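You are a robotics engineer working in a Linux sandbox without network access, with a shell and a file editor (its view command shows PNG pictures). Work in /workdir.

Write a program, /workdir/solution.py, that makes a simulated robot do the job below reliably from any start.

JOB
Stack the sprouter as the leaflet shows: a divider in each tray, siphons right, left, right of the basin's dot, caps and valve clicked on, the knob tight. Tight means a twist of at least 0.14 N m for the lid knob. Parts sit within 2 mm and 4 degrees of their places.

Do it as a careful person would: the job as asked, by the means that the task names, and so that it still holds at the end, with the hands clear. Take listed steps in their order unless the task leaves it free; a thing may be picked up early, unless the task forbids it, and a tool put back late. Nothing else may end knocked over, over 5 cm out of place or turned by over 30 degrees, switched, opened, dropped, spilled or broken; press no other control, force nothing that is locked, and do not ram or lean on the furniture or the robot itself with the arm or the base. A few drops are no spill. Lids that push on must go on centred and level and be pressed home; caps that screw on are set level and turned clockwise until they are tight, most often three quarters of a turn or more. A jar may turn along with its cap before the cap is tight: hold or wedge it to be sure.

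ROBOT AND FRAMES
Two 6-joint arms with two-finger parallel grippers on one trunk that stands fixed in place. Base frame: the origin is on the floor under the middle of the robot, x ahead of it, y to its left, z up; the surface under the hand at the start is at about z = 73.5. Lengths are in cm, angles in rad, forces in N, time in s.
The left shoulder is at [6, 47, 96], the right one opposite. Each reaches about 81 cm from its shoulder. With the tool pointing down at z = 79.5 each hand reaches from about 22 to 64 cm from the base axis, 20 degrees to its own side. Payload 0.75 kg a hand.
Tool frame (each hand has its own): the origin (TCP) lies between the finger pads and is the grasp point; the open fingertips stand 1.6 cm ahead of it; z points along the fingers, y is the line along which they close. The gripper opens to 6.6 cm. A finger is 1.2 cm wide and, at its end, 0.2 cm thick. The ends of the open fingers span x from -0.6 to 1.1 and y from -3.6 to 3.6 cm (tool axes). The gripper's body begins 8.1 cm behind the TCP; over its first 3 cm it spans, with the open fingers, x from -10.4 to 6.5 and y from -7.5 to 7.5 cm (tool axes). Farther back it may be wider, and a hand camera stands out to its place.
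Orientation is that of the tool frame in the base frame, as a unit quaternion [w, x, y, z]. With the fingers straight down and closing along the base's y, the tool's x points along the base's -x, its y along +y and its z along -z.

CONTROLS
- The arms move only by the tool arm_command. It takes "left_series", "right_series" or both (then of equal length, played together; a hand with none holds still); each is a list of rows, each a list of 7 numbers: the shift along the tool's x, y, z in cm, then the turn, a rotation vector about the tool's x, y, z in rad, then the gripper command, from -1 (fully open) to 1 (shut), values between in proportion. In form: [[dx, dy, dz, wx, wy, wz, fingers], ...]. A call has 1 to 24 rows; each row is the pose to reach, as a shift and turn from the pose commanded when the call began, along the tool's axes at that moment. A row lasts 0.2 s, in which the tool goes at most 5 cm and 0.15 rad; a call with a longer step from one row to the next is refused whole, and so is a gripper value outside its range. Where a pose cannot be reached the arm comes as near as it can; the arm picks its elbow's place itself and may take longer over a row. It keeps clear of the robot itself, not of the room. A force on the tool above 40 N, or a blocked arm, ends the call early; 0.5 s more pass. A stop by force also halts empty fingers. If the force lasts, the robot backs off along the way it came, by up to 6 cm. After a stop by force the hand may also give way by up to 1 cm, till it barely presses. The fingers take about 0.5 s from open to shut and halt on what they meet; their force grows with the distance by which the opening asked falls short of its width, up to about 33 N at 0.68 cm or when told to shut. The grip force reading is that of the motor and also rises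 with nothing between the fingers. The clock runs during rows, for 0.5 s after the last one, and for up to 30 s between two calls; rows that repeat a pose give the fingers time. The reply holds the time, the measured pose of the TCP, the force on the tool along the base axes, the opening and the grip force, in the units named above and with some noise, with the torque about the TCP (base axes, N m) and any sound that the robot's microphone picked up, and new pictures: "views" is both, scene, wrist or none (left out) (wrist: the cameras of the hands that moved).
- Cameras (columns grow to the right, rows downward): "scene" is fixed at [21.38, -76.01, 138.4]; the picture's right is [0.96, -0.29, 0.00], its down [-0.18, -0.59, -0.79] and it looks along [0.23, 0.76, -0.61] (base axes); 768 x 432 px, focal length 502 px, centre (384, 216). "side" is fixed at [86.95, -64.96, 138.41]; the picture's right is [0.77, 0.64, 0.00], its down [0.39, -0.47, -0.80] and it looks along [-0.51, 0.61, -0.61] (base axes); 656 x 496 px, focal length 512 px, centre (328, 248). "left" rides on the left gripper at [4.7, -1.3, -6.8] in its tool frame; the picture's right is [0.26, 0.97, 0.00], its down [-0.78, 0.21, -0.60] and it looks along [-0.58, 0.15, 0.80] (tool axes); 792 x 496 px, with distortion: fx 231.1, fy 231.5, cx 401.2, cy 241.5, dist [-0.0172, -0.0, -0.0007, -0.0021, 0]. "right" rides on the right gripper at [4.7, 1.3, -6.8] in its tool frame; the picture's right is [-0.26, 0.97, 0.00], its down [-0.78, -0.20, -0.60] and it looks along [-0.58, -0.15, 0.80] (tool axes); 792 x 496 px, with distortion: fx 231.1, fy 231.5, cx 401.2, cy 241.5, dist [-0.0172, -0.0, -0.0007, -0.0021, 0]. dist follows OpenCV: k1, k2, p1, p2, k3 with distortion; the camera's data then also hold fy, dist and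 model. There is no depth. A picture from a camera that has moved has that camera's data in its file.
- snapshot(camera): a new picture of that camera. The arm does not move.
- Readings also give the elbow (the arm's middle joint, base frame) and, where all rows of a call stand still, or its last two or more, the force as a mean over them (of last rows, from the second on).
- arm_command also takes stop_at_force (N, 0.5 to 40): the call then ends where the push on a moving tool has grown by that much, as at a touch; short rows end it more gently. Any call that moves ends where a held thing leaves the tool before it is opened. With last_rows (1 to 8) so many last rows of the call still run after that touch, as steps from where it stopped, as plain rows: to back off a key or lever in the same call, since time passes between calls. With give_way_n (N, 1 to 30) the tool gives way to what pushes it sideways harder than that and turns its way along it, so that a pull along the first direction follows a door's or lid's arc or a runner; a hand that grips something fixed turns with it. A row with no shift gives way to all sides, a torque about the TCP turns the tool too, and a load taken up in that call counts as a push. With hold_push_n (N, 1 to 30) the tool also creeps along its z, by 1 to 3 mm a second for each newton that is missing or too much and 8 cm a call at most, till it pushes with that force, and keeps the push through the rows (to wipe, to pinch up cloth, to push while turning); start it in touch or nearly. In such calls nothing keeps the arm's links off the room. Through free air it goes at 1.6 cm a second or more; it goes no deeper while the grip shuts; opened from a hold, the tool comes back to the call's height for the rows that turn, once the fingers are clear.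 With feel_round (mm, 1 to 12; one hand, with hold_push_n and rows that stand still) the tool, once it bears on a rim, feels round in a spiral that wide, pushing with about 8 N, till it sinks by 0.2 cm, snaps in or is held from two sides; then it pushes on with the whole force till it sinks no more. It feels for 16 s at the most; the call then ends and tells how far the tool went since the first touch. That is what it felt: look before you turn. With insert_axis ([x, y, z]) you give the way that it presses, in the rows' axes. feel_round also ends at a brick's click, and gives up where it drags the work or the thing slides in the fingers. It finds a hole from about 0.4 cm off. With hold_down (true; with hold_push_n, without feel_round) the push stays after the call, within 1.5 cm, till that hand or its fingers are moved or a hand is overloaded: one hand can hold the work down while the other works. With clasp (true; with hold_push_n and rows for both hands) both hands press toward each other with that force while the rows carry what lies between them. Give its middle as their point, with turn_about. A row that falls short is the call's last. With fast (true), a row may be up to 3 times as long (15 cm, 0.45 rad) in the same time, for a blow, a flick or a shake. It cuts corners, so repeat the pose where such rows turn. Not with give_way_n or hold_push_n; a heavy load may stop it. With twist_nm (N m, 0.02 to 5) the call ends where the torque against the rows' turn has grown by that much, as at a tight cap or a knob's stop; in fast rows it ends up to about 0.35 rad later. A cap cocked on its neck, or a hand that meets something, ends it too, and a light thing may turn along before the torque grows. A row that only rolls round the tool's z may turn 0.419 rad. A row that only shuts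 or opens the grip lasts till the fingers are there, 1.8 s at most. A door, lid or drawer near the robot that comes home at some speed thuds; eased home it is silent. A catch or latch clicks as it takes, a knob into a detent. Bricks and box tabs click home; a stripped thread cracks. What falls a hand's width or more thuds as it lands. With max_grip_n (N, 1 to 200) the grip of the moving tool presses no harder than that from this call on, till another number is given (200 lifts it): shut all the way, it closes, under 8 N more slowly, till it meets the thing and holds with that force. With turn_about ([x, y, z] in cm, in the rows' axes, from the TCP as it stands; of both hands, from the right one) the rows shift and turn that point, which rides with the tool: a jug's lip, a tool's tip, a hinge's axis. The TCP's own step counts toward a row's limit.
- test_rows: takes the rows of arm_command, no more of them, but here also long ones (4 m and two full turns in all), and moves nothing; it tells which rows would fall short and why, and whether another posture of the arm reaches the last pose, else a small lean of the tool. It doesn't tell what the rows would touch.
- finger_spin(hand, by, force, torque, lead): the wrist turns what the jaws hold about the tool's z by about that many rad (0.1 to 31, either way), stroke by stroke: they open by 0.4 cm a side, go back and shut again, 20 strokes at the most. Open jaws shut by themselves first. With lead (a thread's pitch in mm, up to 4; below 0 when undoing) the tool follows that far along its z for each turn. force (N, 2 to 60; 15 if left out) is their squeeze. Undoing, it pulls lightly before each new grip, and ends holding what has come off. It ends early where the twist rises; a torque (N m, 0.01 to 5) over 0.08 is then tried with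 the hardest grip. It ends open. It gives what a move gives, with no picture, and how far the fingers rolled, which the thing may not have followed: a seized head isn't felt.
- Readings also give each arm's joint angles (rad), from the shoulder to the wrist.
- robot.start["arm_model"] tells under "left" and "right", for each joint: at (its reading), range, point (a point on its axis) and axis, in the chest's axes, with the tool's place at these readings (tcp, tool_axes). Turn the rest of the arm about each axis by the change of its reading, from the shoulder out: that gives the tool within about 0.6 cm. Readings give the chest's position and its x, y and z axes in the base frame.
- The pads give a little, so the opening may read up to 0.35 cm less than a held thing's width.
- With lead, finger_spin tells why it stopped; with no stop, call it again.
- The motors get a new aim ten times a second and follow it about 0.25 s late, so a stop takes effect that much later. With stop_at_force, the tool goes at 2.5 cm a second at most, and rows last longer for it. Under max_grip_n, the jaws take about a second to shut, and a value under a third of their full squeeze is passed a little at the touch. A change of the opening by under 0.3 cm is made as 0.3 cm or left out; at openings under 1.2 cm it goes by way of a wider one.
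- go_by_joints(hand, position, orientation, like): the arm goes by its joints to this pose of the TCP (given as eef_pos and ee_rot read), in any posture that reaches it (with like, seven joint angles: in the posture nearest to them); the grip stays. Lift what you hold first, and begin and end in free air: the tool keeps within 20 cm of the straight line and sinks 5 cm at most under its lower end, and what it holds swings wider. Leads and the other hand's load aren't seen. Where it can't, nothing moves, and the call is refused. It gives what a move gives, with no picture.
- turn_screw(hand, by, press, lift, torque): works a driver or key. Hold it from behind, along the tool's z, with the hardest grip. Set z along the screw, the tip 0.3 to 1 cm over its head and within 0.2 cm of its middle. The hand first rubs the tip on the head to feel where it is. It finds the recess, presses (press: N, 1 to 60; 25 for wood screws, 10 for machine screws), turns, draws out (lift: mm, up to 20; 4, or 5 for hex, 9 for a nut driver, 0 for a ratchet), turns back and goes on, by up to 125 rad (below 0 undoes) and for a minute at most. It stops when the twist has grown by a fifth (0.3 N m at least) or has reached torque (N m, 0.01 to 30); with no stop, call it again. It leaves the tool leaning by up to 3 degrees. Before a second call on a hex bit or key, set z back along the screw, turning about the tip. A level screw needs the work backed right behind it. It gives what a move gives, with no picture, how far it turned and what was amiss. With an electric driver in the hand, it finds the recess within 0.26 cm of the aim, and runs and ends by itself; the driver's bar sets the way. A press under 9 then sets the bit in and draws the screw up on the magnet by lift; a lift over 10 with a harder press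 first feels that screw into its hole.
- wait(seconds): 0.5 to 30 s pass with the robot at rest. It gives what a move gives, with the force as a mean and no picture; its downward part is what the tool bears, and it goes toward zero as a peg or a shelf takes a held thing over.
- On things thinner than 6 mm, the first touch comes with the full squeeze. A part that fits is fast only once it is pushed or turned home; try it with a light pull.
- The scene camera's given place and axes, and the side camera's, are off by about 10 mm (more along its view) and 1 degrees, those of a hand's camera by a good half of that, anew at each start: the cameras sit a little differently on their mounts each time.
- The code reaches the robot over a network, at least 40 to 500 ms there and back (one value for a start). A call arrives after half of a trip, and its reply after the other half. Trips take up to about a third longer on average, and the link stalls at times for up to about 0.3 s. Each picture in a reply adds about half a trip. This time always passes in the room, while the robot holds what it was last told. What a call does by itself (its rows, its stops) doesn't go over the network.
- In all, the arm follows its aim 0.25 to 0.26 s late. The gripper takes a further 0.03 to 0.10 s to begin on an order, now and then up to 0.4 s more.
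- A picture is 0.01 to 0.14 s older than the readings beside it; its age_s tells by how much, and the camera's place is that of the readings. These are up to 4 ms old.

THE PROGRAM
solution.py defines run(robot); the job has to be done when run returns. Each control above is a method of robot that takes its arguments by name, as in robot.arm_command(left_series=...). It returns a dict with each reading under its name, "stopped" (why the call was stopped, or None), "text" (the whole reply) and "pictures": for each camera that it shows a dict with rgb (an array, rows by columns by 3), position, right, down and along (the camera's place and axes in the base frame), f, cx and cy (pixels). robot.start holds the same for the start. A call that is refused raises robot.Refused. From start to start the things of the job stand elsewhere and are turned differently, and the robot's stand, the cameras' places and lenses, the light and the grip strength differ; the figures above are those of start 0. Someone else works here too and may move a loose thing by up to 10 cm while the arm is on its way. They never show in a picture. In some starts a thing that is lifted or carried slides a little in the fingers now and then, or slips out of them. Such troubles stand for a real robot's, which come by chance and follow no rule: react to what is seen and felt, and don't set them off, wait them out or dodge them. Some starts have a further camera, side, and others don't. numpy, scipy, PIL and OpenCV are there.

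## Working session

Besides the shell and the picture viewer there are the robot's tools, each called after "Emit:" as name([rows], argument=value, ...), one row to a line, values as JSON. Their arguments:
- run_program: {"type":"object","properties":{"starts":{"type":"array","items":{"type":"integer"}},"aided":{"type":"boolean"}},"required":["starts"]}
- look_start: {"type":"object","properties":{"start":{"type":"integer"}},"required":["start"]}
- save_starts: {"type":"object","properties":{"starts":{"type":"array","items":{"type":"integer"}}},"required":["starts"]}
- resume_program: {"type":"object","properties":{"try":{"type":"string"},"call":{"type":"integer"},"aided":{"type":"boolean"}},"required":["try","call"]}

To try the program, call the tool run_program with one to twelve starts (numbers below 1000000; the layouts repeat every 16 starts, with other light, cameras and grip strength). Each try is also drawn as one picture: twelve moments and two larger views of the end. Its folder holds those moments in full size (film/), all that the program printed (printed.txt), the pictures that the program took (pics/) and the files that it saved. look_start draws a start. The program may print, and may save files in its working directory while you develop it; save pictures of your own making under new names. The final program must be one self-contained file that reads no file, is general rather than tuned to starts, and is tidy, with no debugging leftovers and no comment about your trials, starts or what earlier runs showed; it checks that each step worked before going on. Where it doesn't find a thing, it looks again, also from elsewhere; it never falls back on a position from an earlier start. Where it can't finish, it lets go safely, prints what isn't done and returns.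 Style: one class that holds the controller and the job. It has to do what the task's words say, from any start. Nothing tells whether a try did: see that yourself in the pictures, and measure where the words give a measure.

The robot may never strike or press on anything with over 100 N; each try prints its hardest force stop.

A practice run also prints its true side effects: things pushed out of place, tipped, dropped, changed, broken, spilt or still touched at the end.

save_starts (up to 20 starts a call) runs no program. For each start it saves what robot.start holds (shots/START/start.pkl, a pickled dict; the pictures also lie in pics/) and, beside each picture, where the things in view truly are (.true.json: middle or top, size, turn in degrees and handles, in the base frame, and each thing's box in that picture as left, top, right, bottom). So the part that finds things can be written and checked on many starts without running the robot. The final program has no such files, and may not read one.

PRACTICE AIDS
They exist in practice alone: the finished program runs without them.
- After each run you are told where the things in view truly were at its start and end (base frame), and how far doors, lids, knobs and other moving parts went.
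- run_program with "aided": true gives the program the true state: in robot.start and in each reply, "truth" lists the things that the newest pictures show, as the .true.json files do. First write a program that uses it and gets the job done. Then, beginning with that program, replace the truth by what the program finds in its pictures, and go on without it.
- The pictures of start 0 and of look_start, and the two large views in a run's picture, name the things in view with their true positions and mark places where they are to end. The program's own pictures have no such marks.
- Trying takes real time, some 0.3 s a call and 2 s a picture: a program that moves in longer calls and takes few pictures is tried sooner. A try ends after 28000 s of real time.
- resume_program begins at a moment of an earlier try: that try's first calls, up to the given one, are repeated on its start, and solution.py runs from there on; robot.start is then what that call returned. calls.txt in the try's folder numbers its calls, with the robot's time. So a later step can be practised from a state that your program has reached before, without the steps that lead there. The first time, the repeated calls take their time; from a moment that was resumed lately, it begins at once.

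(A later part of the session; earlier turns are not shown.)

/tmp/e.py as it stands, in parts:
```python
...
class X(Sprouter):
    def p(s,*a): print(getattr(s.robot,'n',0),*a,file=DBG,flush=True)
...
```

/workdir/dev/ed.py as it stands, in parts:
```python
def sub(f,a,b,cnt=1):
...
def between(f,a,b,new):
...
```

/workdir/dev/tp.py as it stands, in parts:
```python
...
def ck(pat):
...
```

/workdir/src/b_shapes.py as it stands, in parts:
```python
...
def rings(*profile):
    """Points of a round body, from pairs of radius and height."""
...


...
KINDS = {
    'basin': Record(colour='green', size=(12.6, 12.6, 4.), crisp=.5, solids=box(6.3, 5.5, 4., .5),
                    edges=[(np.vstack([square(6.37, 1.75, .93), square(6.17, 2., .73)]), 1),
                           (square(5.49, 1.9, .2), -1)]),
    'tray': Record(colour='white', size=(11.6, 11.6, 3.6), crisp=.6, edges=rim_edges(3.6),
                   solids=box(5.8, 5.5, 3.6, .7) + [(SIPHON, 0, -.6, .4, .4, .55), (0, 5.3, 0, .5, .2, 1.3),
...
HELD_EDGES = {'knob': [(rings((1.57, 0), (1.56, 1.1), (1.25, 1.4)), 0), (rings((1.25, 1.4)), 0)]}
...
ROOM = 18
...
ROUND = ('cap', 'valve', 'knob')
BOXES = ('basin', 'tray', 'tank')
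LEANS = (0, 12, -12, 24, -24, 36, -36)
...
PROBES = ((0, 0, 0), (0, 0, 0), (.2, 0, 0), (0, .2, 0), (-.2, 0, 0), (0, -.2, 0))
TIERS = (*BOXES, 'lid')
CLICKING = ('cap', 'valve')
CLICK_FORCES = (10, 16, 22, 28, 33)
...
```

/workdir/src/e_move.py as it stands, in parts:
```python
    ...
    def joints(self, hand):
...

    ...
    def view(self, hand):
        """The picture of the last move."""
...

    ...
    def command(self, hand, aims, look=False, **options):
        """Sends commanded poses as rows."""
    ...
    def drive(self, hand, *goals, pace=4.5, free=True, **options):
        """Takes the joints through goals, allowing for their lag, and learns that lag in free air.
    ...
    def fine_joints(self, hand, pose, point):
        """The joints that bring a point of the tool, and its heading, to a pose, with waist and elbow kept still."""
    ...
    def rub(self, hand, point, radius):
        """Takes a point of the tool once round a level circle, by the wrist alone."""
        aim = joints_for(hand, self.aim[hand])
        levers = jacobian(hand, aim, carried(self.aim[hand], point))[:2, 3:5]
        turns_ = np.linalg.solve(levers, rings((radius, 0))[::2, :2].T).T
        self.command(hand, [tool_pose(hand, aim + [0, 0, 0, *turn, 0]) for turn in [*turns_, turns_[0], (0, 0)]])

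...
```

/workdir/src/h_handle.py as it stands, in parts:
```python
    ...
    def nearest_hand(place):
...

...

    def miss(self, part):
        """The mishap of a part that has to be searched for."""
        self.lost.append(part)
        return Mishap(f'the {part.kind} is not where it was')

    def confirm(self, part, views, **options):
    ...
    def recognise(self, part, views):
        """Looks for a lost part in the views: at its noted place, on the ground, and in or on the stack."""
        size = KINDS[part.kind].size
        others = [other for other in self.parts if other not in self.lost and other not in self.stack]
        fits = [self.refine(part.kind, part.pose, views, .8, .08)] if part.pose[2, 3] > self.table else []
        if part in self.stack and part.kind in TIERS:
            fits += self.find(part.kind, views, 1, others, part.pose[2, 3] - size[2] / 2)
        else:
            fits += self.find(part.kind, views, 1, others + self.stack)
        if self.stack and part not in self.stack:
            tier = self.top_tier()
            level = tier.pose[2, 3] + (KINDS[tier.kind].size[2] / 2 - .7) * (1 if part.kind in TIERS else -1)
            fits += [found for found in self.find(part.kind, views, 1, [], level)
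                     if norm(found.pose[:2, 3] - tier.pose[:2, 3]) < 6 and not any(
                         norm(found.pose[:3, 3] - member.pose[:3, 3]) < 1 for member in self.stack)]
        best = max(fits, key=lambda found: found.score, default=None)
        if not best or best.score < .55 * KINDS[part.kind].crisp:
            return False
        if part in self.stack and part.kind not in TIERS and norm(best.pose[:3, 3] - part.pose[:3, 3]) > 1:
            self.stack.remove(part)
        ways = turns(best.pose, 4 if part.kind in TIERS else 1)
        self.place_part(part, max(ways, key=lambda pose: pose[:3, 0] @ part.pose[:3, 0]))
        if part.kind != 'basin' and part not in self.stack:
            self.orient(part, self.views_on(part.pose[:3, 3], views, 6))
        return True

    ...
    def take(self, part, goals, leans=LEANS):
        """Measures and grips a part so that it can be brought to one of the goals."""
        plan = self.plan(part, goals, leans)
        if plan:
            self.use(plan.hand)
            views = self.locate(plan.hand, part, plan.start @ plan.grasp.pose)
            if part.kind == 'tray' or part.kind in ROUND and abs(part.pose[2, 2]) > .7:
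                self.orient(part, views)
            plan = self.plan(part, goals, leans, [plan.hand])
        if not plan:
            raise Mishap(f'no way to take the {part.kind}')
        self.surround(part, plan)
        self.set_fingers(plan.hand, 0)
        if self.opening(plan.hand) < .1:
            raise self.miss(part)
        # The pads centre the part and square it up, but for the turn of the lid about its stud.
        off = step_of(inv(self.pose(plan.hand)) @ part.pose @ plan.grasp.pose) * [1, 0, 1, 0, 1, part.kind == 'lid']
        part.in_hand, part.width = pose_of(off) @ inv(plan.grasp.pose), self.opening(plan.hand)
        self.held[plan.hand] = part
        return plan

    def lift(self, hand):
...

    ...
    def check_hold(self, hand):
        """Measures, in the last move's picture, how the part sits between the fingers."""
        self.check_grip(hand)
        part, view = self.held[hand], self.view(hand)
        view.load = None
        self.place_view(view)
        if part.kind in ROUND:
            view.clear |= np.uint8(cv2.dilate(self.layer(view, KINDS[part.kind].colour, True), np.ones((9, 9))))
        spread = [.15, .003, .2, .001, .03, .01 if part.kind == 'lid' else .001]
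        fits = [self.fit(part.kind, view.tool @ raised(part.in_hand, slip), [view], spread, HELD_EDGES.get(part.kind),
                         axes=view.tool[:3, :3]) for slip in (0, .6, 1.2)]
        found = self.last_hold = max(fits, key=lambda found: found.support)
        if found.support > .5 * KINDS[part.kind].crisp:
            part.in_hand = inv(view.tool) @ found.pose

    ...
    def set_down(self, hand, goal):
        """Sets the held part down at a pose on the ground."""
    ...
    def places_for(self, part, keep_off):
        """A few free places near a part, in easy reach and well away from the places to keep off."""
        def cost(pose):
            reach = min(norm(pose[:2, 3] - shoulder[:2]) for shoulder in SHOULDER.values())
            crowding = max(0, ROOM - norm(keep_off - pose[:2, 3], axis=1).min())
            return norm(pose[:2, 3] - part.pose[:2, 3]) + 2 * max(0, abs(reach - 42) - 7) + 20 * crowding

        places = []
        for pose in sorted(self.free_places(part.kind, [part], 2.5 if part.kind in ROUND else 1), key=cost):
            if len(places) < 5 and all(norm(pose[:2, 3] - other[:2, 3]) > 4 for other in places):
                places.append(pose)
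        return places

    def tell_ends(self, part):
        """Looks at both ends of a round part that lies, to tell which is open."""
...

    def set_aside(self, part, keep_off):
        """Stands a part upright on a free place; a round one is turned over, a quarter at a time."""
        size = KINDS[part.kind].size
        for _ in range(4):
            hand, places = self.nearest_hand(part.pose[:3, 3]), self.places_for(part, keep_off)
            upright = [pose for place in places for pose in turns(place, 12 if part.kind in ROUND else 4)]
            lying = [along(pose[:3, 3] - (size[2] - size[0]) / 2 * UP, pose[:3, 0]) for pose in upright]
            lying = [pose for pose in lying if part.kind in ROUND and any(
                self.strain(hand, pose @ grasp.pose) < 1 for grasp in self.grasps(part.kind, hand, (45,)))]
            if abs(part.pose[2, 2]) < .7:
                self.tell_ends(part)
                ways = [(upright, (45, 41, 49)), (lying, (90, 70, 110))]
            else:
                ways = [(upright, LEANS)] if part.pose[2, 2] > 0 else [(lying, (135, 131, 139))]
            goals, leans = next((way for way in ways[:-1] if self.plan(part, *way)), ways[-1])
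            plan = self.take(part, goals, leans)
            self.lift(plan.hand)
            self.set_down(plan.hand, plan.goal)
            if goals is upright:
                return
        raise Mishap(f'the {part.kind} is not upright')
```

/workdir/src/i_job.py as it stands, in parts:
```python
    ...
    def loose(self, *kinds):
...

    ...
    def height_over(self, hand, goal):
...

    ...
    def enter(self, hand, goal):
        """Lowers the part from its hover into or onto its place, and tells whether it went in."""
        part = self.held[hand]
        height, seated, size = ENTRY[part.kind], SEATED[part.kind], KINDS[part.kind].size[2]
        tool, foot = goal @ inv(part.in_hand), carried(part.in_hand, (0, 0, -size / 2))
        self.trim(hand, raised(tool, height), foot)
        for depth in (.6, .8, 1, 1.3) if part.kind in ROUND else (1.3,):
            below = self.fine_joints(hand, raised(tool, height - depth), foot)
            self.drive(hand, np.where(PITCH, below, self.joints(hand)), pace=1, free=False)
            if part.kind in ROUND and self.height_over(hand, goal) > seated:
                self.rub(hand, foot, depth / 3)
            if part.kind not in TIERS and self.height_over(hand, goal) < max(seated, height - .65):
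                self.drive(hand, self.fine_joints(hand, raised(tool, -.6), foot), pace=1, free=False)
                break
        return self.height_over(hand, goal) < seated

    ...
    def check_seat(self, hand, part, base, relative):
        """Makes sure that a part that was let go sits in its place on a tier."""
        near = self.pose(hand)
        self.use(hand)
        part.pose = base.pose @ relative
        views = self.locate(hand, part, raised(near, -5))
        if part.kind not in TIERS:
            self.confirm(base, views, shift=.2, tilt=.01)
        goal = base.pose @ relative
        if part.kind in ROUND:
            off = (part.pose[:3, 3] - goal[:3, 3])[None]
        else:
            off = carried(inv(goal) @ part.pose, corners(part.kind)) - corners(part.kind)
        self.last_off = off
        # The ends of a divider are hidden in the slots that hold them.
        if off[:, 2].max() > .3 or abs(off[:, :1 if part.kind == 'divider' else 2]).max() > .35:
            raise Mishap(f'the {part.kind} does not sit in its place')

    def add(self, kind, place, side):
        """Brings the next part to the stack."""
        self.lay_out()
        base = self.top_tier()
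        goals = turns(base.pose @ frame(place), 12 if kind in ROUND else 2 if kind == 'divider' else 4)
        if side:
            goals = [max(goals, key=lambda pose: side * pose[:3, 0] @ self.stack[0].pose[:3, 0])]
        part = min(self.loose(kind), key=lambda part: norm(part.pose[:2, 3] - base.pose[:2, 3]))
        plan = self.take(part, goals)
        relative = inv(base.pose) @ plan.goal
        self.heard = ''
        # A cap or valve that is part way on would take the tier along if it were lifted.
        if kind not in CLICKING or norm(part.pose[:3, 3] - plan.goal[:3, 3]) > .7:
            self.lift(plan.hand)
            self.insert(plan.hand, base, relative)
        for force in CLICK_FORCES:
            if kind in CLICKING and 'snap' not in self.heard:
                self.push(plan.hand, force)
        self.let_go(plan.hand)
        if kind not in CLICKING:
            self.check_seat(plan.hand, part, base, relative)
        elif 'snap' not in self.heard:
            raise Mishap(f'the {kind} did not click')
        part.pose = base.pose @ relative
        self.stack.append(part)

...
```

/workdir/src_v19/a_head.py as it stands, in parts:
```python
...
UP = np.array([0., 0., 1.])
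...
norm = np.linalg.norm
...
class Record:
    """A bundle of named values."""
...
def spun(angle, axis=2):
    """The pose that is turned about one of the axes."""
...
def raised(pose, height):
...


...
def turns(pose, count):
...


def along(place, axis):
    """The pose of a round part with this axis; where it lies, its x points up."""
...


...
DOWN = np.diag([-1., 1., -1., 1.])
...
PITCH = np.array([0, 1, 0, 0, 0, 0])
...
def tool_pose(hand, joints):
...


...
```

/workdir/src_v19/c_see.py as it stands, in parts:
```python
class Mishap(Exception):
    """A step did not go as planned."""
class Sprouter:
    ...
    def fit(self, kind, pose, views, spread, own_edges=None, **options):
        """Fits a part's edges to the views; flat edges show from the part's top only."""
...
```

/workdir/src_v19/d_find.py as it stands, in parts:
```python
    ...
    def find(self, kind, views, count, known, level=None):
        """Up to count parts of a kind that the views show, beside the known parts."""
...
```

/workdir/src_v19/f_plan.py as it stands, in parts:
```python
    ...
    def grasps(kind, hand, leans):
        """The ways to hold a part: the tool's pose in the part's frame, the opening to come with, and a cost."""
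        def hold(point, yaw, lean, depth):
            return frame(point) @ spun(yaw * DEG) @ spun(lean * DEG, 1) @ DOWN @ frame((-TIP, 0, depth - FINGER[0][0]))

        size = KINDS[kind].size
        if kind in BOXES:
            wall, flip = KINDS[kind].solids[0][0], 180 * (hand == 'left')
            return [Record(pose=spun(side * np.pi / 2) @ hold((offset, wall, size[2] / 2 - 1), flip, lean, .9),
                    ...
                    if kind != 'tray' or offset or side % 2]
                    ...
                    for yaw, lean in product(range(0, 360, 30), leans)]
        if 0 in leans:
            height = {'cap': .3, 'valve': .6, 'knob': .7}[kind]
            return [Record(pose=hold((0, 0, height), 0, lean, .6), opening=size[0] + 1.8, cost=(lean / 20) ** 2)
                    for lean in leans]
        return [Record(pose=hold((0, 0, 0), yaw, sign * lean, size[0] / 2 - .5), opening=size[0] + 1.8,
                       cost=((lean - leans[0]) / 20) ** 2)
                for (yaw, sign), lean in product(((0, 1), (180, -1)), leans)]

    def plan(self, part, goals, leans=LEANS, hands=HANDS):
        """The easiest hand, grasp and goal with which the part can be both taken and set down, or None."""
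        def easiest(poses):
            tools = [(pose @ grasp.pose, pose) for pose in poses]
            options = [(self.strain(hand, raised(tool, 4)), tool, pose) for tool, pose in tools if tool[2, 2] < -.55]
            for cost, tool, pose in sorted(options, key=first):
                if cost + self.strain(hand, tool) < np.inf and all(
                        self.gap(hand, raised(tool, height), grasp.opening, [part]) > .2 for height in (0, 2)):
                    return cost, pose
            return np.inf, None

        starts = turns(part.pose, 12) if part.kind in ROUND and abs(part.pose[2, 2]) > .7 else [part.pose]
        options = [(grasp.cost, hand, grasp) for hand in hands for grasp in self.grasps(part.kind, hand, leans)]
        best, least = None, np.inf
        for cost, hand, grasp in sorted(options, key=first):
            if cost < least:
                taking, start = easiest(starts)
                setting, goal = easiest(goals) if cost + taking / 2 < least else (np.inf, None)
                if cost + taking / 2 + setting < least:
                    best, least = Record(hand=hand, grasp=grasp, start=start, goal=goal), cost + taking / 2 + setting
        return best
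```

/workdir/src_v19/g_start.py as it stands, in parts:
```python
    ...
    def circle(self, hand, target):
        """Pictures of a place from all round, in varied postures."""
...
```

```bash
cd /workdir && cat dev/sl.py; python3 dev/sl.py 020; python3 dev/sl.py 022; cat dev/ins.py; python3 dev/ins.py 022 cap | head -70
```

```text
import sys,re,glob,numpy as np
for f in sorted(glob.glob(f'runs/{sys.argv[1]}*/dbg.txt')):
    out=[]; first=False
    for l in open(f):
        w=l.split()
        if len(w)<2: continue
        if w[1]=='GRAB': kind=w[2]; first=True
        elif w[1]=='hold':
            v=np.array(w[7:13],float)
            if np.linalg.norm(v[:3])>(3.2 if first else 2) or abs(v[3:]).max()>5 or float(w[4])<.25: out.append(f" | {w[0]} {kind}{'*'*first} s{w[4]} {v[0]:g},{v[1]:g},{v[2]:g} r{abs(v[3:]).max():g}")
            first=False
    print(f.split('/')[1],''.join(out))
020_start1  | 212 tray s0.75 -0.5,0,7.3 r0.6 | 214 tray s0.70 0,0,3.5 r0.1 | 306 tray* s0.77 0,0,12.2 r0.1 | 383 tank s0.65 -0.6,0,3.8 r0.3
020_start2  | 102 tray s0.51 -1,0,6.6 r0.7 | 169 tray s0.50 0.1,0,7 r0.3 | 213 divider s0.69 0.4,0,2.5 r0.1
020_start3 
020_start4 
020_start5 
020_start6  | 303 cap s0.48 -0.3,0,0.3 r7.8
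020_start7 
020_start8 
022_start0  | 335 cap s0.44 -1.2,0,-0.3 r9.3
022_start10  | 203 divider s0.60 -1.5,0,2.8 r0.4 | 250 cap s0.26 -1.5,0,18.1 r5.9 | 298 tray s0.66 -0.4,0,2.7 r0.3 | 300 tray s0.80 0,0,3.8 r0 | 357 divider s0.59 -1.8,0,3.2 r0.4
022_start11 
022_start12  | 138 divider* s0.82 2.7,0,-2.1 r1
022_start13  | 203 tray s0.61 0,0,6 r0.1 | 275 tray s0.62 -1.2,0,3.4 r1.1
022_start14  | 468 cap* s0.64 -0.2,0,-3.8 r0.6
022_start15  | 182 cap s0.37 -4.7,0,15.4 r8.3
022_start6  | 217 divider s0.88 0.8,0,3.3 r0.3
022_start9 
import sys,re,glob,numpy as np
kinds=sys.argv[2].split(',')
for f in sorted(glob.glob(f'runs/{sys.argv[1]}*/dbg.txt')):
    kind=None; out=[]
    for l in open(f):
        w=l.split()
        if len(w)<2: continue
        if w[1]=='GRAB': kind=w[2]; lean=re.search(r'lean (\d+)',l).group(1); hand=w[3][0]; et=None
        elif kind not in kinds: continue
        elif w[1]=='est-true': et=np.array(re.search(r'\[(.*?)\]',l).group(1).split(),float)
        elif w[1]=='OFFSET': out.append('\n  '+l.split('OFFSET')[1].strip())
        elif w[1]=='rub': out.append(f' rub{float(w[2]):.2f}:{w[5]}')
        elif w[1]=='hold': sup=w[4]
        elif w[1]=='in':
            v=np.array(w[3:9],float); t=v[:2]-et[:2] if et is not None else v[:2]*np.nan
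            out.append(f"\n {w[0]} {kind} {hand}{lean} sup {sup} {w[2][0]} est {v[0]:.1f},{v[1]:.1f} true {t[0]:.1f},{t[1]:.1f} z {v[2]:.1f} tilt {v[3]},{v[4]}")
        elif w[1]=='push' and kind!='knob': out.append(f" p{w[2]}:{w[5]}")
        elif 'snap' in l: out.append(' SNAP')
    print(f.split('/')[1],''.join(out))
022_start0 
  [-1.19 -1.61  0.  ] rub0.20:-5.7
 180 cap r0 sup 0.41 T est 0.5,0.9 true 0.6,-0.1 z -1.9 tilt -0.4,0.0 p10:0 p16:0 SNAP p22:-0.9
  [ 1.32 -1.5   0.  ] rub0.20:-5.4
 255 cap r0 sup 0.43 T est -0.7,0.3 true -0.5,0.4 z -1.3 tilt -0.8,-0.6 p10:0.1 p16:-0.1 SNAP p22:-1.3
  [ 1.99 -0.15  0.  ] rub0.20:0.3 rub0.27:-0.2 rub0.33:-0.3 rub0.43:-1
 332 cap r0 sup 0.42 F est 4.1,6.3 true 3.6,5.8 z 8.0 tilt -1.5,-2.0
 339 cap r0 sup 0.38 T est 0.0,1.5 true 0.5,1.1 z -1.3 tilt -1.4,0.2 p10:-0.1 p16:-0.1 SNAP p22:-0.9
022_start10 
  [-1.64 -1.14  0.  ] rub0.20:-3.7
 185 cap r0 sup 0.46 T est 1.5,0.6 true 1.7,0.2 z -2.9 tilt -2.2,1.3 p10:-0.1 p16:-0.1 SNAP p22:-1.1
  [-1.66 -1.12  0.  ] rub0.20:-4.4
 257 cap r0 sup 0.47 T est 0.5,0.0 true 1.4,-0.4 z -1.7 tilt -0.9,0.7 p10:0 p16:-0.2 SNAP p22:-1.2
  [ 1.99 -0.18  0.  ] rub0.20:-1.7
 338 cap r0 sup 0.44 T est 0.0,2.2 true -0.1,2.1 z 0.6 tilt -1.4,0.0 p10:0 p16:-0.1 p22:-0.3 p28:-0.2 SNAP p33:-10
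022_start11 
  [-1.88 -0.68  0.  ] rub0.20:-5.9
 143 cap l12 sup 0.42 T est 1.3,0.8 true 1.9,0.3 z -2.3 tilt 0.2,1.1 p10:-0.1 p16:-0.1 SNAP p22:-0.7
  [0.39 1.96 0.  ] rub0.20:0 rub0.27:-0.1 rub0.33:-0.7 rub0.43:-4.8
 225 cap l24 sup 0.35 T est 1.5,0.1 true 1.0,2.6 z 3.4 tilt 3.0,-0.1 p10:0.1 p16:-0.1 p22:0 p28:-0.1 p33:-0.5 p10:-1 p16:-0.7 SNAP p22:-0.8
  [1.95 0.44 0.  ]
 317 cap r12 sup 0.33 T est 0.1,0.5 true 0.0,0.7 z -2.2 tilt -0.2,-0.3 p10:-0.2 p16:0 SNAP p22:-1.2
022_start12 
  [ 0.74 -1.86  0.  ] rub0.20:-5.2
 123 cap r0 sup 0.50 T est -0.7,1.5 true 0.0,1.2 z -1.5 tilt -1.4,-0.4 p10:0 p16:-0.1 SNAP p22:-1.2
  [-1.03 -1.71  0.  ] rub0.20:-5.4
 207 cap r0 sup 0.46 T est 0.2,1.1 true -0.6,0.6 z -1.8 tilt -1.5,-0.9 p10:0.1 p16:-0.1 SNAP p22:-0.9
  [-0.98  1.74  0.  ] rub0.20:-7.3
 323 cap r0 sup 0.51 T est 2.3,-1.2 true 2.5,-0.2 z -1.7 tilt 0.1,0.4 p10:0 p16:-0.1 SNAP p22:-1.1
022_start13 
  [ 0.86 -1.8   0.  ] rub0.20:-8.1
 157 cap r0 sup 0.36 T est -0.3,0.8 true -0.7,0.1 z -1.7 tilt -2.6,-0.1 p10:0 p16:0.1 SNAP p22:-0.8
  [ 1.31 -1.51  0.  ] rub0.20:-5.7
 234 cap r12 sup 0.46 T est 0.3,2.0 true 0.0,1.8 z -2.2 tilt 0.0,-0.8 p10:0 p16:-0.2 SNAP p22:-1
  [ 1.08 -1.68  0.  ] rub0.20:-9.2
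 306 cap r0 sup 0.39 T est 0.1,1.6 true 0.8,0.9 z -2.0 tilt -0.1,0.1 p10:-0.1 p16:0 SNAP p22:-0.9
022_start14 
022_start15 
  [ 2.   -0.07  0.  ]
 185 cap r12 sup 0.37 T est 0.2,1.9 true -0.2,1.8 z -5.6 tilt -7.7,-1.0 p10:-2.2 p16:-0.3 p22:-0.2 p28:-0.5 p33:-17.3
022_start6 
  [ 2.   -0.09  0.  ]
 196 cap r0 sup 0.52 T est -1.2,-0.3 true -0.6,-0.3 z -2.0 tilt -0.1,-0.8 p10:0.1 p16:-0.1 SNAP p22:-1.1
  [ 1.11 -1.66  0.  ]
 294 cap r0 sup 0.48 T est -0.7,1.4 true -1.3,1.3 z -1.4 tilt -0.9,0.4 p10:0 p16:0 SNAP p22:-1.2
  [0.87 1.8  0.  ] rub0.20:0 rub0.27:-0.7 rub0.33:-1.2
 375 cap r0 sup 0.54 T est 2.4,3.9 true 3.1,3.1 z 5.9 tilt 0.3,-0.7 p10:0 p16:-0.2 p22:-2.5 p28:-9.5 p33:-2.9
022_start9 
```

```bash
cd /workdir && python3 dev/ins.py 022 knob,valve | head -50;  python3 dev/ins.py 020 knob,valve,cap | cut -c1-170 | grep -v "^$" | head -60
```

```text
022_start0 
  [ 1.9  -0.61  0.  ] rub0.20:-1.8
 410 valve r0 sup 0.44 T est -0.5,1.5 true -1.1,2.2 z 0.6 tilt -0.8,-0.5 p10:-0.1 p16:-0.2 p22:-2 SNAP p28:-3.9
  [1.38 1.44 0.  ] rub0.20:-4.2
 465 knob r0 sup 0.40 T est -0.3,0.7 true -0.7,1.0 z -0.8 tilt -0.4,-0.1
022_start10 
  [1.84 0.78 0.  ] rub0.20:-1.5
 410 valve r0 sup 0.48 T est 0.2,0.2 true -0.3,-0.1 z -0.3 tilt -1.2,0.2 p10:0 p16:-0.6 p22:-1.4 SNAP p28:-4
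  [-1.25 -1.56  0.  ]
 456 knob r0 sup 0.35 T est 0.5,1.9 true -0.1,1.4 z 0.5 tilt -0.8,0.5
022_start11 
  [-1.96 -0.37  0.  ] rub0.20:-1.3
 402 valve r24 sup 0.48 T est 2.7,1.5 true 3.3,2.0 z 1.3 tilt -0.2,0.4 p10:-0.1 p16:-0.4 p22:-1.3 SNAP p28:-4.4
  [0.88 1.79 0.  ]
 448 knob l24 sup 0.45 T est -0.9,-1.3 true -0.3,-0.9 z -0.1 tilt 0.7,0.3
022_start12 
  [ 1.99 -0.23  0.  ]
 396 valve r0 sup 0.45 T est -0.9,0.2 true -1.1,0.1 z 0.1 tilt -0.9,-0.2 p10:-0.1 p16:-0.4 p22:-1.5 SNAP p28:-4.1
  [ 1.77 -0.94  0.  ]
 442 knob r0 sup 0.39 T est -0.6,1.1 true -0.8,1.6 z -0.6 tilt -0.6,-0.2
022_start13 
  [1.93 0.51 0.  ]
 371 valve r12 sup 0.48 T est -0.1,0.1 true 0.2,-0.2 z 1.8 tilt 0.7,-0.3 p10:-1.8 p16:-0.7 p22:-1.3 SNAP p28:-4.1
  [ 1.43 -1.4   0.  ]
 418 knob r24 sup 0.36 T est -0.6,2.5 true -1.3,2.6 z 0.1 tilt -1.3,0.0
022_start14 
022_start15 
022_start6 
022_start9 
020_start1 
 119 cap r0 sup 0.31 T est -1.1,-1.4 true -0.9,-1.6 z -0.7 tilt 0.1,0.5 p10:-1.2 p16:-0.5 SNAP p22:-0.8
 240 cap r12 sup 0.47 F est 0.0,0.1 true -0.6,-0.8 z 7.0 tilt 0.6,0.2
 250 cap r12 sup 0.44 T est -0.2,-2.2 true -1.0,-2.5 z -1.8 tilt -0.3,0.6 p10:-0.2 p16:-0.1 SNAP p22:-0.8
 335 cap r0 sup 0.29 T est -0.5,-1.6 true -0.4,-2.2 z -1.4 tilt 0.8,0.4 p10:-0.5 p16:-0.3 SNAP p22:-0.9
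 411 valve r12 sup 0.38 T est 0.7,0.3 true 0.5,0.0 z -0.3 tilt -0.2,0.2 p10:-1.3 p16:-0.4 SNAP p22:-4.8
 458 knob r24 sup 0.29 T est 1.0,1.1 true -0.3,1.2 z 0.5 tilt 0.0,0.0
020_start2 
 128 cap r0 sup 0.42 T est -1.4,-1.9 true -1.2,-2.2 z -1.1 tilt 0.6,1.1 p10:-0.4 p16:-1.4 SNAP p22:-1.2
 195 cap r0 sup 0.37 T est -0.8,-2.3 true 0.1,-1.7 z -2.0 tilt -1.1,0.0 p10:-1.1 p16:-0.3 SNAP p22:-1.4
 264 cap r0 sup 0.45 T est -1.8,-1.9 true -1.7,-2.3 z -2.1 tilt -2.7,0.2 p10:-0.2 p16:-0.4 SNAP p22:-1.3
 333 valve r0 sup 0.49 T est 0.4,1.0 true 0.4,1.1 z -0.3 tilt -0.1,0.8 p10:-0.1 p16:-1.1 SNAP p22:-5
 378 knob r0 sup 0.43 T est 0.2,0.4 true -0.2,-0.2 z 0.0 tilt -0.3,0.1
020_start3 
 167 cap r0 sup 0.55 T est -1.0,-2.1 true -0.1,-2.5 z -2.2 tilt -0.8,0.6 p10:-0.1 p16:0 SNAP p22:-1.3
 246 cap r0 sup 0.50 T est -0.3,-1.7 true -0.8,-1.7 z -2.3 tilt -0.7,-0.3 p10:0 p16:-0.1 SNAP p22:-0.9
 314 cap r0 sup 0.47 T est -1.6,-1.7 true -0.9,-1.9 z -1.8 tilt -0.6,1.0 p10:-0.1 p16:-0.1 SNAP p22:-1.2
 387 valve r0 sup 0.46 T est 0.4,0.7 true 0.2,0.7 z -0.4 tilt -0.5,-0.2 p10:0 p16:-0.3 SNAP p22:-5.3
 433 knob r0 sup 0.35 T est 0.0,0.3 true -0.5,0.0 z -0.1 tilt -0.9,0.0
020_start4 
 121 cap r0 sup 0.37 T est -1.1,-1.4 true -1.5,-1.8 z -1.5 tilt -1.4,-0.1 p10:-0.1 p16:-0.2 SNAP p22:-1.2
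 194 cap r0 sup 0.40 T est -0.5,-1.9 true -0.9,-3.1 z -0.9 tilt -1.3,-0.2 p10:-0.5 p16:-0.6 SNAP p22:-1
 272 cap r0 sup 0.30 T est -0.9,-1.8 true -0.9,-1.8 z -1.6 tilt -1.8,-0.2 p10:-0.1 p16:-0.1 SNAP p22:-1.2
 342 valve r0 sup 0.46 T est 0.0,-0.2 true 0.0,-1.0 z 0.0 tilt -0.1,-0.1 p10:-0.9 p16:-0.3 SNAP p22:-5
 392 knob r12 sup 0.40 T est 0.0,0.6 true 0.0,0.8 z 0.0 tilt -0.3,0.1
020_start5 
 188 cap r0 sup 0.51 T est -0.8,-1.4 true -0.8,-1.7 z -1.8 tilt -0.7,0.7 p10:-0.1 p16:-0.4 SNAP p22:-0.9
 258 cap r0 sup 0.40 T est -2.0,-1.4 true -2.4,-1.3 z -2.1 tilt -1.2,0.5 p10:-0.3 p16:0 SNAP p22:-1.2
 332 cap r0 sup 0.53 T est -0.5,-1.4 true 0.3,-0.9 z -1.8 tilt -1.5,0.9 p10:-0.3 SNAP p16:-0.9
 407 valve r0 sup 0.41 T est 0.3,0.1 true -0.2,-0.1 z 1.1 tilt 1.0,1.1 p10:-0.8 p16:-0.4 p22:-2 SNAP p28:-4.1
 453 knob r12 sup 0.35 T est 0.3,-0.4 true 0.2,0.2 z 0.2 tilt -0.8,0.8
020_start6 
 181 cap r12 sup 0.44 T est 0.0,-1.4 true 0.0,-1.6 z -1.5 tilt -0.3,1.1 p10:-0.1 p16:-0.2 SNAP p22:-0.8
 264 cap r24 sup 0.41 F est 1.4,0.6 true 1.1,1.7 z 8.8 tilt 2.5,-1.4
 270 cap r24 sup 0.42 F est 0.8,1.6 true 1.2,3.3 z 9.1 tilt 0.4,-0.2
 278 cap r24 sup 0.36 F est -0.3,1.3 true 0.5,2.4 z 8.4 tilt 1.0,-0.6
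 288 cap r24 sup 0.33 F est 2.1,2.1 true 2.7,2.8 z 8.3 tilt 0.3,-0.3
 298 cap r24 sup 0.30 F est 2.5,-0.4 true 2.8,0.1 z 4.3 tilt -0.6,1.6
020_start7 
 169 cap r0 sup 0.33 T est -0.8,-0.4 true -0.9,-1.8 z -1.5 tilt -2.5,-0.3 p10:-0.1 p16:-0.1 SNAP p22:-1.1
 234 cap r0 sup 0.35 T est -0.8,-2.0 true -0.3,-1.8 z -3.0 tilt -0.2,0.7 p10:-0.1 p16:-0.2 SNAP p22:-1
 307 cap r0 sup 0.36 T est -0.8,-1.2 true -0.3,-2.2 z -1.9 tilt -1.5,0.1 p10:-0.1 p16:-0.2 SNAP p22:-1
 373 valve r0 sup 0.39 T est -0.2,-0.9 true 0.5,-1.3 z -0.5 tilt 0.9,0.8 p10:-0.1 p16:-0.9 SNAP p22:-4.8
 416 knob r12 sup 0.40 T est 0.6,0.6 true 1.0,1.2 z 0.3 tilt -0.1,0.1
020_start8 
 197 cap r0 sup 0.43 F est -0.1,-0.1 true -1.0,-0.6 z 7.2 tilt -0.1,0.0
 203 cap r0 sup 0.38 T est -0.7,-1.5 true -1.4,-1.0 z 0.6 tilt -0.9,0.4 p10:-1 p16:-1.4 SNAP p22:-1.3
 273 cap r12 sup 0.50 T est -0.3,-1.7 true -1.0,-1.6 z -1.3 tilt -0.2,0.4 p10:-0.1 p16:-0.1 SNAP p22:-1.1
 344 cap r12 sup 0.36 T est -0.2,-0.8 true -0.3,-0.5 z -1.7 tilt -0.8,0.7 p10:0 p16:-0.2 SNAP p22:-0.9
 424 valve r12 sup 0.47 T est 0.1,0.6 true 0.4,0.9 z 2.1 tilt -0.4,0.2 p10:-0.9 p16:-1.6 SNAP p22:-5.4
 469 knob r24 sup 0.47 T est 0.1,0.8 true 0.1,1.2 z -0.8 tilt -0.4,0.2
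```

```bash
cd /workdir && grep -h "SEARCH\|MISHAP" /dev/null; for f in runs/02[0-2]_*/dbg.txt; do echo $f; grep "SEARCH\|MISHAP" $f | grep -v "no way\|not upright" | cut -c1-200 | head -8; done; grep -n "GRAB basin" runs/02[0-2]_*/dbg.txt | cut -c1-120
```

```text
runs/020_start1/dbg.txt
78 MISHAP Mishap('the tray is not where it was')
84 SEARCH tray True [43.  37.3 76.4] [-0.  0.  1.] [([42.8, 37.2, 76.3], 0), ([38.4, 51.4, 76.3], 0), ([55.2, 36.5, 76.3], 0)]
131 MISHAP Mishap('the divider has moved')
135 MISHAP Mishap('the divider has moved')
141 MISHAP Mishap('the divider has moved')
147 MISHAP Mishap('the divider has moved')
151 MISHAP Mishap('the divider has moved')
157 MISHAP Mishap('the divider has moved')
runs/020_start2/dbg.txt
runs/020_start3/dbg.txt
56 MISHAP Mishap('the basin did not get to its spot')
runs/020_start4/dbg.txt
runs/020_start5/dbg.txt
43 SEARCH divider True [ 53.3 -43.8  75.3] [-0.    0.04  1.  ] [([52.6, -40.0, 75.6], 0), ([52.8, -43.5, 75.6], 0), ([53.0, -47.0, 75.6], 0)]
143 MISHAP Mishap('the tray is not where it was')
148 SEARCH tray True [39.5 24.8 76.3] [-0.01 -0.    1.  ] [([39.2, 24.7, 76.3], 0), ([36.5, 42.9, 76.1], 7), ([51.9, 18.8, 76.3], 0)]
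runs/020_start6/dbg.txt
301 MISHAP Mishap('the tray is not where it was')
314 SEARCH tray True [39.8  3.9 79. ] [0. 0. 1.] [([39.0, 4.5, 78.8], 0), ([41.7, 39.9, 76.3], 0), ([41.3, -26.0, 76.3], 0)]
319 MISHAP Mishap('the cap is not where it was')
322 SEARCH cap True [ 42.1 -30.   76. ] [0.55 0.84 0.01] [([39.0, 1.7, 78.6], 0), ([41.8, -29.5, 75.9], 90), ([47.0, -34.7, 75.5], 0)]
347 MISHAP Mishap('the cap is not where it was')
351 SEARCH cap True [39.5  1.8 78.8] [ 1.   -0.03  0.01] [([39.0, 1.7, 78.6], 0), ([41.5, -30.3, 75.9], 87), ([47.0, -34.7, 75.5], 0)]
runs/020_start7/dbg.txt
runs/020_start8/dbg.txt
runs/021_start6/dbg.txt
runs/022_start0/dbg.txt
153 MISHAP Mishap('the cap is not where it was')
157 SEARCH cap True [ 45.7 -19.8  75.3] [-0.01 -0.01  1.  ] [([46.1, -26.6, 75.5], 0), ([45.4, -20.4, 75.5], 0), ([41.2, -29.6, 75.5], 0)]
runs/022_start10/dbg.txt
314 MISHAP Mishap('the cap is not where it was')
317 SEARCH cap True [ 38.1 -38.3  75.4] [-0.02 -0.01  1.  ] [([33.5, -5.1, 78.6], 0), ([33.6, 0.5, 81.7], 0), ([38.7, -38.2, 75.5], 0)]
runs/022_start11/dbg.txt
233 MISHAP Mishap('the cap did not click')
235 MISHAP Mishap('the cap is not where it was')
238 SEARCH cap True [33.1 13.5 82.3] [-0.16  0.13  0.98] [([33.0, 7.6, 78.6], 0), ([32.8, 13.6, 82.4], 30), ([40.2, -13.0, 75.5], 0)]
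runs/022_start12/dbg.txt
236 MISHAP Mishap('the divider is not where it was')
241 SEARCH divider True [34.3 -1.9 82. ] [-0.  0.  1.] [([33.5, -1.7, 78.7], 0), ([33.5, -1.7, 81.8], 0), ([52.7, -40.0, 75.6], 0)]
300 MISHAP Mishap('the cap is not where it was')
307 SEARCH cap True [ 46.6 -33.5  75.5] [-0.02  0.    1.  ] [([33.6, -4.5, 78.6], 0), ([33.4, 1.2, 81.7], 0), ([46.0, -33.3, 75.5], 0)]
runs/022_start13/dbg.txt
runs/022_start14/dbg.txt
runs/022_start15/dbg.txt
193 MISHAP Mishap('the cap did not click')
runs/022_start6/dbg.txt
45 MISHAP Mishap('the basin is not where it was')
51 SEARCH basin True [59.1  1.2 75.5] [-0. -0.  1.] [([58.4, 2.0, 75.5], 0)]
249 MISHAP Mishap('the tray does not sit in its place')
383 MISHAP Mishap('the cap did not click')
runs/022_start9/dbg.txt
runs/020_start1/dbg.txt:3:41 GRAB basin left [49.2 14.9 75.6] lean 0 to [33.6  5.2 75.6]
runs/020_start2/dbg.txt:3:42 GRAB basin right [51.5 -0.5 75.3] lean 12 to [37.6 -3.6 75.3]
runs/020_start3/dbg.txt:3:42 GRAB basin right [49.7 -5.7 75.5] lean 0 to [34.4 -1.2 75.6]
runs/020_start3/dbg.txt:9:58 GRAB basin right [35.5 -1.7 75.5] lean 0 to [34.4 -1.2 75.6]
runs/020_start4/dbg.txt:3:42 GRAB basin left [45.8  2.1 75.6] lean 0 to [33.6  0.4 75.7]
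runs/020_start5/dbg.txt:4:48 GRAB basin right [48.1 -7.5 75.5] lean 0 to [33.6  0.4 75.5]
runs/020_start6/dbg.txt:3:43 GRAB basin right [51.4 -1.4 75.7] lean 12 to [39.2  4.4 75.7]
runs/020_start7/dbg.txt:3:42 GRAB basin right [47.4 -0.8 75.6] lean 0 to [33.6  0.4 75.5]
runs/020_start8/dbg.txt:3:41 GRAB basin left [52.5  9.3 75.4] lean 0 to [37.6  3.6 75.5]
runs/022_start0/dbg.txt:9:58 GRAB basin left [50.   3.9 75.5] lean 0 to [33.6 -2.  75.5]
runs/022_start10/dbg.txt:3:42 GRAB basin right [48.1 -1.  75.7] lean 0 to [32.8 -2.  75.7]
runs/022_start11/dbg.txt:3:45 GRAB basin left [45.4 12.4 75.6] lean 0 to [32.8 10.  75.6]
runs/022_start12/dbg.txt:3:44 GRAB basin left [49.4  2.  75.6] lean 0 to [33.6 -2.  75.6]
runs/022_start13/dbg.txt:3:40 GRAB basin left [49.2 15.  75.5] lean 0 to [33.6  5.2 75.5]
runs/022_start14/dbg.txt:3:43 GRAB basin left [47.9  4.4 75.5] lean 0 to [33.6 -2.  75.5]
runs/022_start15/dbg.txt:3:43 GRAB basin left [48.4  3.1 75.7] lean 0 to [39.2  4.4 75.7]
runs/022_start6/dbg.txt:3:43 GRAB basin right [51.4 -1.4 75.6] lean 12 to [39.2 -4.4 75.6]
runs/022_start6/dbg.txt:9:56 GRAB basin left [59.1  1.2 75.5] lean 24 to [39.2 -4.4 75.6]
runs/022_start9/dbg.txt:3:43 GRAB basin left [48.3  4.5 75.6] lean 0 to [32.8 -2.  75.6]
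```

```bash
cd /workdir && cp -r src src_v22 && cat > /tmp/ed1.py <<'E'
exec(open('/workdir/dev/ed.py').read())
# planning: soft clearance, narrower openings, end grasp
between('src/f_plan.py',"        if 0 in leans:\n","    def plan(self",'''        if 0 in leans:
            height = {'cap': .3, 'valve': .6, 'knob': .7}[kind]
            poses = [(hold((0, 0, height), 0, lean, .6), size[0], lean) for lean in leans]
        else:
            poses = [(hold((0, 0, 0), yaw, sign * lean, size[0] / 2 - .5), size[0], lean - leans[0])
                     for (yaw, sign), lean in product(((0, 1), (180, -1)), leans)]
        if 90 in leans:
            poses += [(spun(np.pi / 2, 1) @ hold((0, 0, 0), yaw, 0, size[0] / 2 - .5), size[2], 40) for yaw in (90, 270)]
        return [Record(pose=pose, opening=width + room, cost=(lean / 20) ** 2 + cost)
                for (pose, width, lean), (room, cost) in product(poses, ((1.8, 0), (1.1, 1.5)))]

''')
between('src/f_plan.py',"        def easiest(poses):","        starts = turns(",'''        def easiest(poses):
            tools = [(pose @ grasp.pose, pose) for pose in poses]
            options = [(self.strain(hand, raised(tool, 4)), tool, pose) for tool, pose in tools if tool[2, 2] < -.55]
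            best = np.inf, None
            for strain, tool, pose in sorted(options, key=first):
                if strain < best[0] and self.strain(hand, tool) < np.inf:
                    gap = min(self.gap(hand, raised(tool, height), grasp.opening, [part]) for height in (0, 2))
                    crowding = 0 if gap > .2 else 12 - 30 * gap if gap > -.2 else np.inf
                    best = min(best, (strain + crowding, pose), key=first)
            return best

''')
between('src/f_plan.py',"        best, least = None, np.inf\n",None,'''        best, least = None, np.inf
        for cost, hand, grasp in sorted(options, key=first):
            if cost < least:
                taking, start = easiest(starts)
                setting, goal = easiest(goals) if cost + taking / 2 < least else (np.inf, None)
                if cost + taking / 2 + setting < least:
                    least = cost + taking / 2 + setting
                    best = Record(hand=hand, grasp=grasp, start=start, goal=goal, cost=least)
        return best
''')
h='src/h_handle.py'
sub(h,"""        if not plan:
            raise Mishap(f'no way to take the {part.kind}')
""","""        if not plan:
            raise self.miss(part, 'cannot be taken as it seems to lie')
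""")
sub(h,'''    def miss(self, part):
        """The mishap of a part that has to be searched for."""
        self.lost.append(part)
        return Mishap(f'the {part.kind} is not where it was')
''','''    def miss(self, part, trouble='is not where it was'):
        """The mishap of a part that has to be searched for."""
        self.lost.append(part)
        return Mishap(f'the {part.kind} {trouble}')
''')
sub(h,"""            fits += self.find(part.kind, views, 1, others, part.pose[2, 3] - size[2] / 2)
""","""            fits += self.find(part.kind, views, 1, others, part.pose[2, 3] - size[2] / 2)
            fits = [found for found in fits if abs(found.pose[2, 3] - part.pose[2, 3]) < 1.5]
""")
sub(h,"""        if part in self.stack and part.kind not in TIERS and norm(best.pose[:3, 3] - part.pose[:3, 3]) > 1:
            self.stack.remove(part)
""","""        if self.stack == [part] and norm(best.pose[:3, 3] - part.pose[:3, 3]) > 2:
            self.stack.clear()
""")
sub(h,"""        fits = [self.fit(part.kind, view.tool @ raised(part.in_hand, slip), [view], spread, HELD_EDGES.get(part.kind),
                         axes=view.tool[:3, :3]) for slip in (0, .6, 1.2)]
        found = self.last_hold = max(fits, key=lambda found: found.support)
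""","""        fits = [(self.fit(part.kind, view.tool @ raised(part.in_hand, slip), [view], spread, HELD_EDGES.get(part.kind),
                          axes=view.tool[:3, :3]), odds) for slip, odds in SLIPS[:2 if part.kind in ROUND else 3]]
        found = self.last_hold = max(fits, key=lambda fit: fit[0].support * fit[1])[0]
""")
sub('src/b_shapes.py',"TIERS = (*BOXES, 'lid')\n","""# How far a held part may have slid in the fingers, and how readily that is believed.
SLIPS = ((0, 1), (.6, .8), (1.2, .7))
TIERS = (*BOXES, 'lid')
""")
sub(h,"""            if len(places) < 5 and""","""            if len(places) < 10 and""")
between(h,"    def set_aside(self",None,'''    def ways_for(self, part, places):
        """The goals and leans with which a part can be stood upright, or else be laid so that it then can."""
        def handy(pose):
            return any(self.strain(hand, pose @ grasp.pose) < 1 and self.gap(hand, pose @ grasp.pose, grasp.opening, [part]) > .45
                       for grasp in self.grasps(part.kind, hand, (45,))[::2])

        if part.kind not in ROUND:
            return [([pose for place in places[:5] for pose in turns(place, 4)], LEANS)]
        size, hand = KINDS[part.kind].size, self.nearest_hand(part.pose[:3, 3])
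        upright = [pose for place in places for pose in turns(place, 12)]
        if part.pose[2, 2] > .7:
            return [(upright[:60], LEANS)]
        lying = (along(pose[:3, 3] - (size[2] - size[0]) / 2 * UP, pose[:3, 0]) for pose in upright)
        lying = list(islice(filter(handy, lying), 16))
        if part.pose[2, 2] > -.7:
            return [(upright[:60], (45, 41, 49)), (lying, (90, 70, 110))]
        return [(lying, (135, 131, 139)), ([pose @ DOWN for pose in upright[24:]], (180, 165, 195))]

    def set_aside(self, part, keep_off):
        """Stands a part upright on a free place; a round one is turned over, a quarter at a time."""
        for _ in range(5):
            if abs(part.pose[2, 2]) < .7:
                self.tell_ends(part)
            ways = self.ways_for(part, self.places_for(part, keep_off))
            plans = (self.plan(part, *way) for way in ways)
            costs = [plan.cost + 5 * rank if plan else np.inf for rank, plan in enumerate(plans)]
            plan = self.take(part, *ways[np.argmin(costs)])
            self.lift(plan.hand)
            self.set_down(plan.hand, plan.goal)
            if plan.goal[2, 2] > .7:
                return
        raise Mishap(f'the {part.kind} is not upright')
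''')
j='src/i_job.py'
between(j,"        for depth in (.6, .8, 1, 1.3)","        return self.height_over(hand, goal) < seated",'''        below = self.fine_joints(hand, raised(tool, height - (.6 if part.kind in ROUND else 1.3)), foot)
        self.drive(hand, np.where(PITCH, below, self.joints(hand)), pace=1, free=False)
        if part.kind in ROUND and self.height_over(hand, goal) > seated:
            self.rub(hand, foot, .2)
        if part.kind not in TIERS and self.height_over(hand, goal) < max(seated, height - .65):
            self.drive(hand, self.fine_joints(hand, raised(tool, -.6), foot), pace=1, free=False)
''')
sub(j,"""        self.heard = ''
        # A cap""","""        # A cap""")
sub(j,"""        part.pose = base.pose @ relative
        self.stack.append(part)
""","""        part.pose, self.heard = base.pose @ relative, ''
        self.stack.append(part)
""")
sub('src/e_move.py',"""        turns_ = np.linalg.solve(levers, rings((radius, 0))[::2, :2].T).T
        self.command(hand, [tool_pose(hand, aim + [0, 0, 0, *turn, 0]) for turn in [*turns_, turns_[0], (0, 0)]])""","""        circle = np.linalg.solve(levers, rings((radius, 0))[::2, :2].T).T
        self.command(hand, [tool_pose(hand, aim + [0, 0, 0, *turn, 0]) for turn in [*circle, circle[0], (0, 0)]])""")
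E
python3 /tmp/ed1.py && export OMP_NUM_THREADS=1 OPENBLAS_NUM_THREADS=1 && cat > dev/t42.py <<'E'
__name__='x'
exec(open('/workdir/dev/tp.py').read())
def dry(S,log=True):
    spot=S.stack[0].pose[None,:2,3]; n=0
    for part in S.loose(*ROUND):
        if part.pose[2,2]<.9 or part.kind!='cap' and 6<norm(spot-part.pose[:2,3])<ROOM-3:
            for k in range(5):
                t=time.time(); ways=S.ways_for(part,S.places_for(part,spot)); plans=[S.plan(part,*w) for w in ways]
                costs=[p.cost+5*r if p else np.inf for r,p in enumerate(plans)]; p=plans[np.argmin(costs)]; n+=1
                if not p: print('  NONE',part.kind,part.pose[:3,3],part.pose[:3,2]); break
                if log: print('  ',part.kind,part.pose[:3,3],part.pose[:3,2],np.round(costs,1),p.hand,p.grasp.opening,'->',p.goal[:3,3],p.goal[:3,2],round(time.time()-t,1))
                part.pose=p.goal
                if p.goal[2,2]>.7: break
            else: print('  LOOP',part.kind)
    return n
if len(sys.argv)>1:
  for pat in sys.argv[1:]:
    print(pat); dry(ck(pat+'/ck_basin1'))
E
python3 dev/t42.py 022_start9 022_start14 022_start15 022_start12 022_start13 022_start10
```

```text
022_start9
   cap [ 37.02 -20.88  75.37] [-0.44  0.9  -0.  ] [0.1 5. ] right 3.4000000000000004 -> [ 41.6  -26.8   75.63] [0. 0. 1.] 0.1
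   cap [ 32.93 -23.87  75.36] [0.04 1.   0.03] [0.1 5. ] right 3.4000000000000004 -> [ 40.   -38.    75.63] [0. 0. 1.] 0.1
   cap [ 40.   -32.61  75.33] [-0.38 -0.92 -0.03] [0.2 5. ] right 3.4000000000000004 -> [ 36.8  -30.    75.63] [0. 0. 1.] 0.1
   valve [ 25.82 -21.61  74.56] [ 0.28 -0.96 -0.04] [ 5.9 10.8] right 3.8 -> [ 41.6  -31.6   76.03] [0. 0. 1.] 0.2
022_start14
   cap [ 40.93 -27.88  75.24] [ 0.99 -0.15  0.03] [3.4 5. ] right 3.4000000000000004 -> [ 40.8  -32.4   75.53] [0. 0. 1.] 0.2
   cap [ 42.35 -23.37  75.19] [ 0.44 -0.9  -0.03] [8.6 5. ] right 3.4000000000000004 -> [ 43.2  -23.6   75.33] [-0. -1.  0.] 0.2
   cap [ 43.2  -23.6   75.33] [-0. -1.  0.] [0.1 5. ] right 3.4000000000000004 -> [ 46.4  -43.6   74.53] [0. 0. 1.] 0.1
   valve [ 37.97 -23.2   75.46] [-0.12  0.99  0.02] [0. 5.] right 3.8 -> [ 35.2  -26.    75.93] [0. 0. 1.] 0.1
022_start15
   cap [ 43.84 -11.84  75.42] [-0.8   0.6   0.01] [0.1 5. ] right 3.4000000000000004 -> [ 36.8 -24.4  75.7] [0. 0. 1.] 0.1
   cap [ 40.25 -20.19  75.38] [ 0.92 -0.39 -0.05] [inf  5.] right 3.4000000000000004 -> [ 40.  -18.8  75.5] [ 0.5  -0.87  0.  ] 0.1
   cap [ 40.  -18.8  75.5] [ 0.5  -0.87  0.  ] [0.1 5. ] right 3.4000000000000004 -> [ 36.8 -16.4  75.7] [0. 0. 1.] 0.1
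   valve [ 30.26 -13.92  75.16] [ 0.    0.03 -1.  ] [0. 5.] right 3.8 -> [ 36.  -29.2  75.7] [-0. -1.  0.] 0.1
   valve [ 36.  -29.2  75.7] [-0. -1.  0.] [0.1 5. ] right 3.8 -> [ 36.  -29.2  76.1] [0. 0. 1.] 0.1
022_start12
   valve [ 28.07 -25.45  74.58] [ 0.   -1.   -0.01] [0.3 5. ] right 3.8 -> [ 36.  -29.2  76. ] [0. 0. 1.] 0.1
022_start13
   cap [ 41.21 -13.77  75.23] [-0.85 -0.53 -0.07] [inf  6.] right 3.4000000000000004 -> [ 36.8  -19.6   75.34] [-1.  0.  0.] 0.1
   cap [ 36.8  -19.6   75.34] [-1.  0.  0.] [0.2 5. ] right 3.4000000000000004 -> [ 36.8  -19.6   75.54] [0. 0. 1.] 0.1
   valve [ 37.13 -10.15  75.53] [ 0.26 -0.97 -0.04] [0.2 5. ] right 3.8 -> [ 41.6  -22.    75.94] [0. 0. 1.] 0.1
022_start10
   cap [ 37.87 -20.59  75.52] [0.74 0.68 0.03] [0.2 5. ] right 3.4000000000000004 -> [ 32.8  -26.    75.75] [0. 0. 1.] 0.2
   cap [ 37.74 -28.28  75.42] [-0.15 -0.99 -0.07] [0.2 5. ] right 3.4000000000000004 -> [ 37.6  -28.4   75.75] [0. 0. 1.] 0.2
   valve [ 33.8  -20.88  75.58] [ 0.7  -0.71 -0.01] [3.9 5. ] right 3.8 -> [ 40.   -41.2   76.15] [0. 0. 1.] 0.2
```

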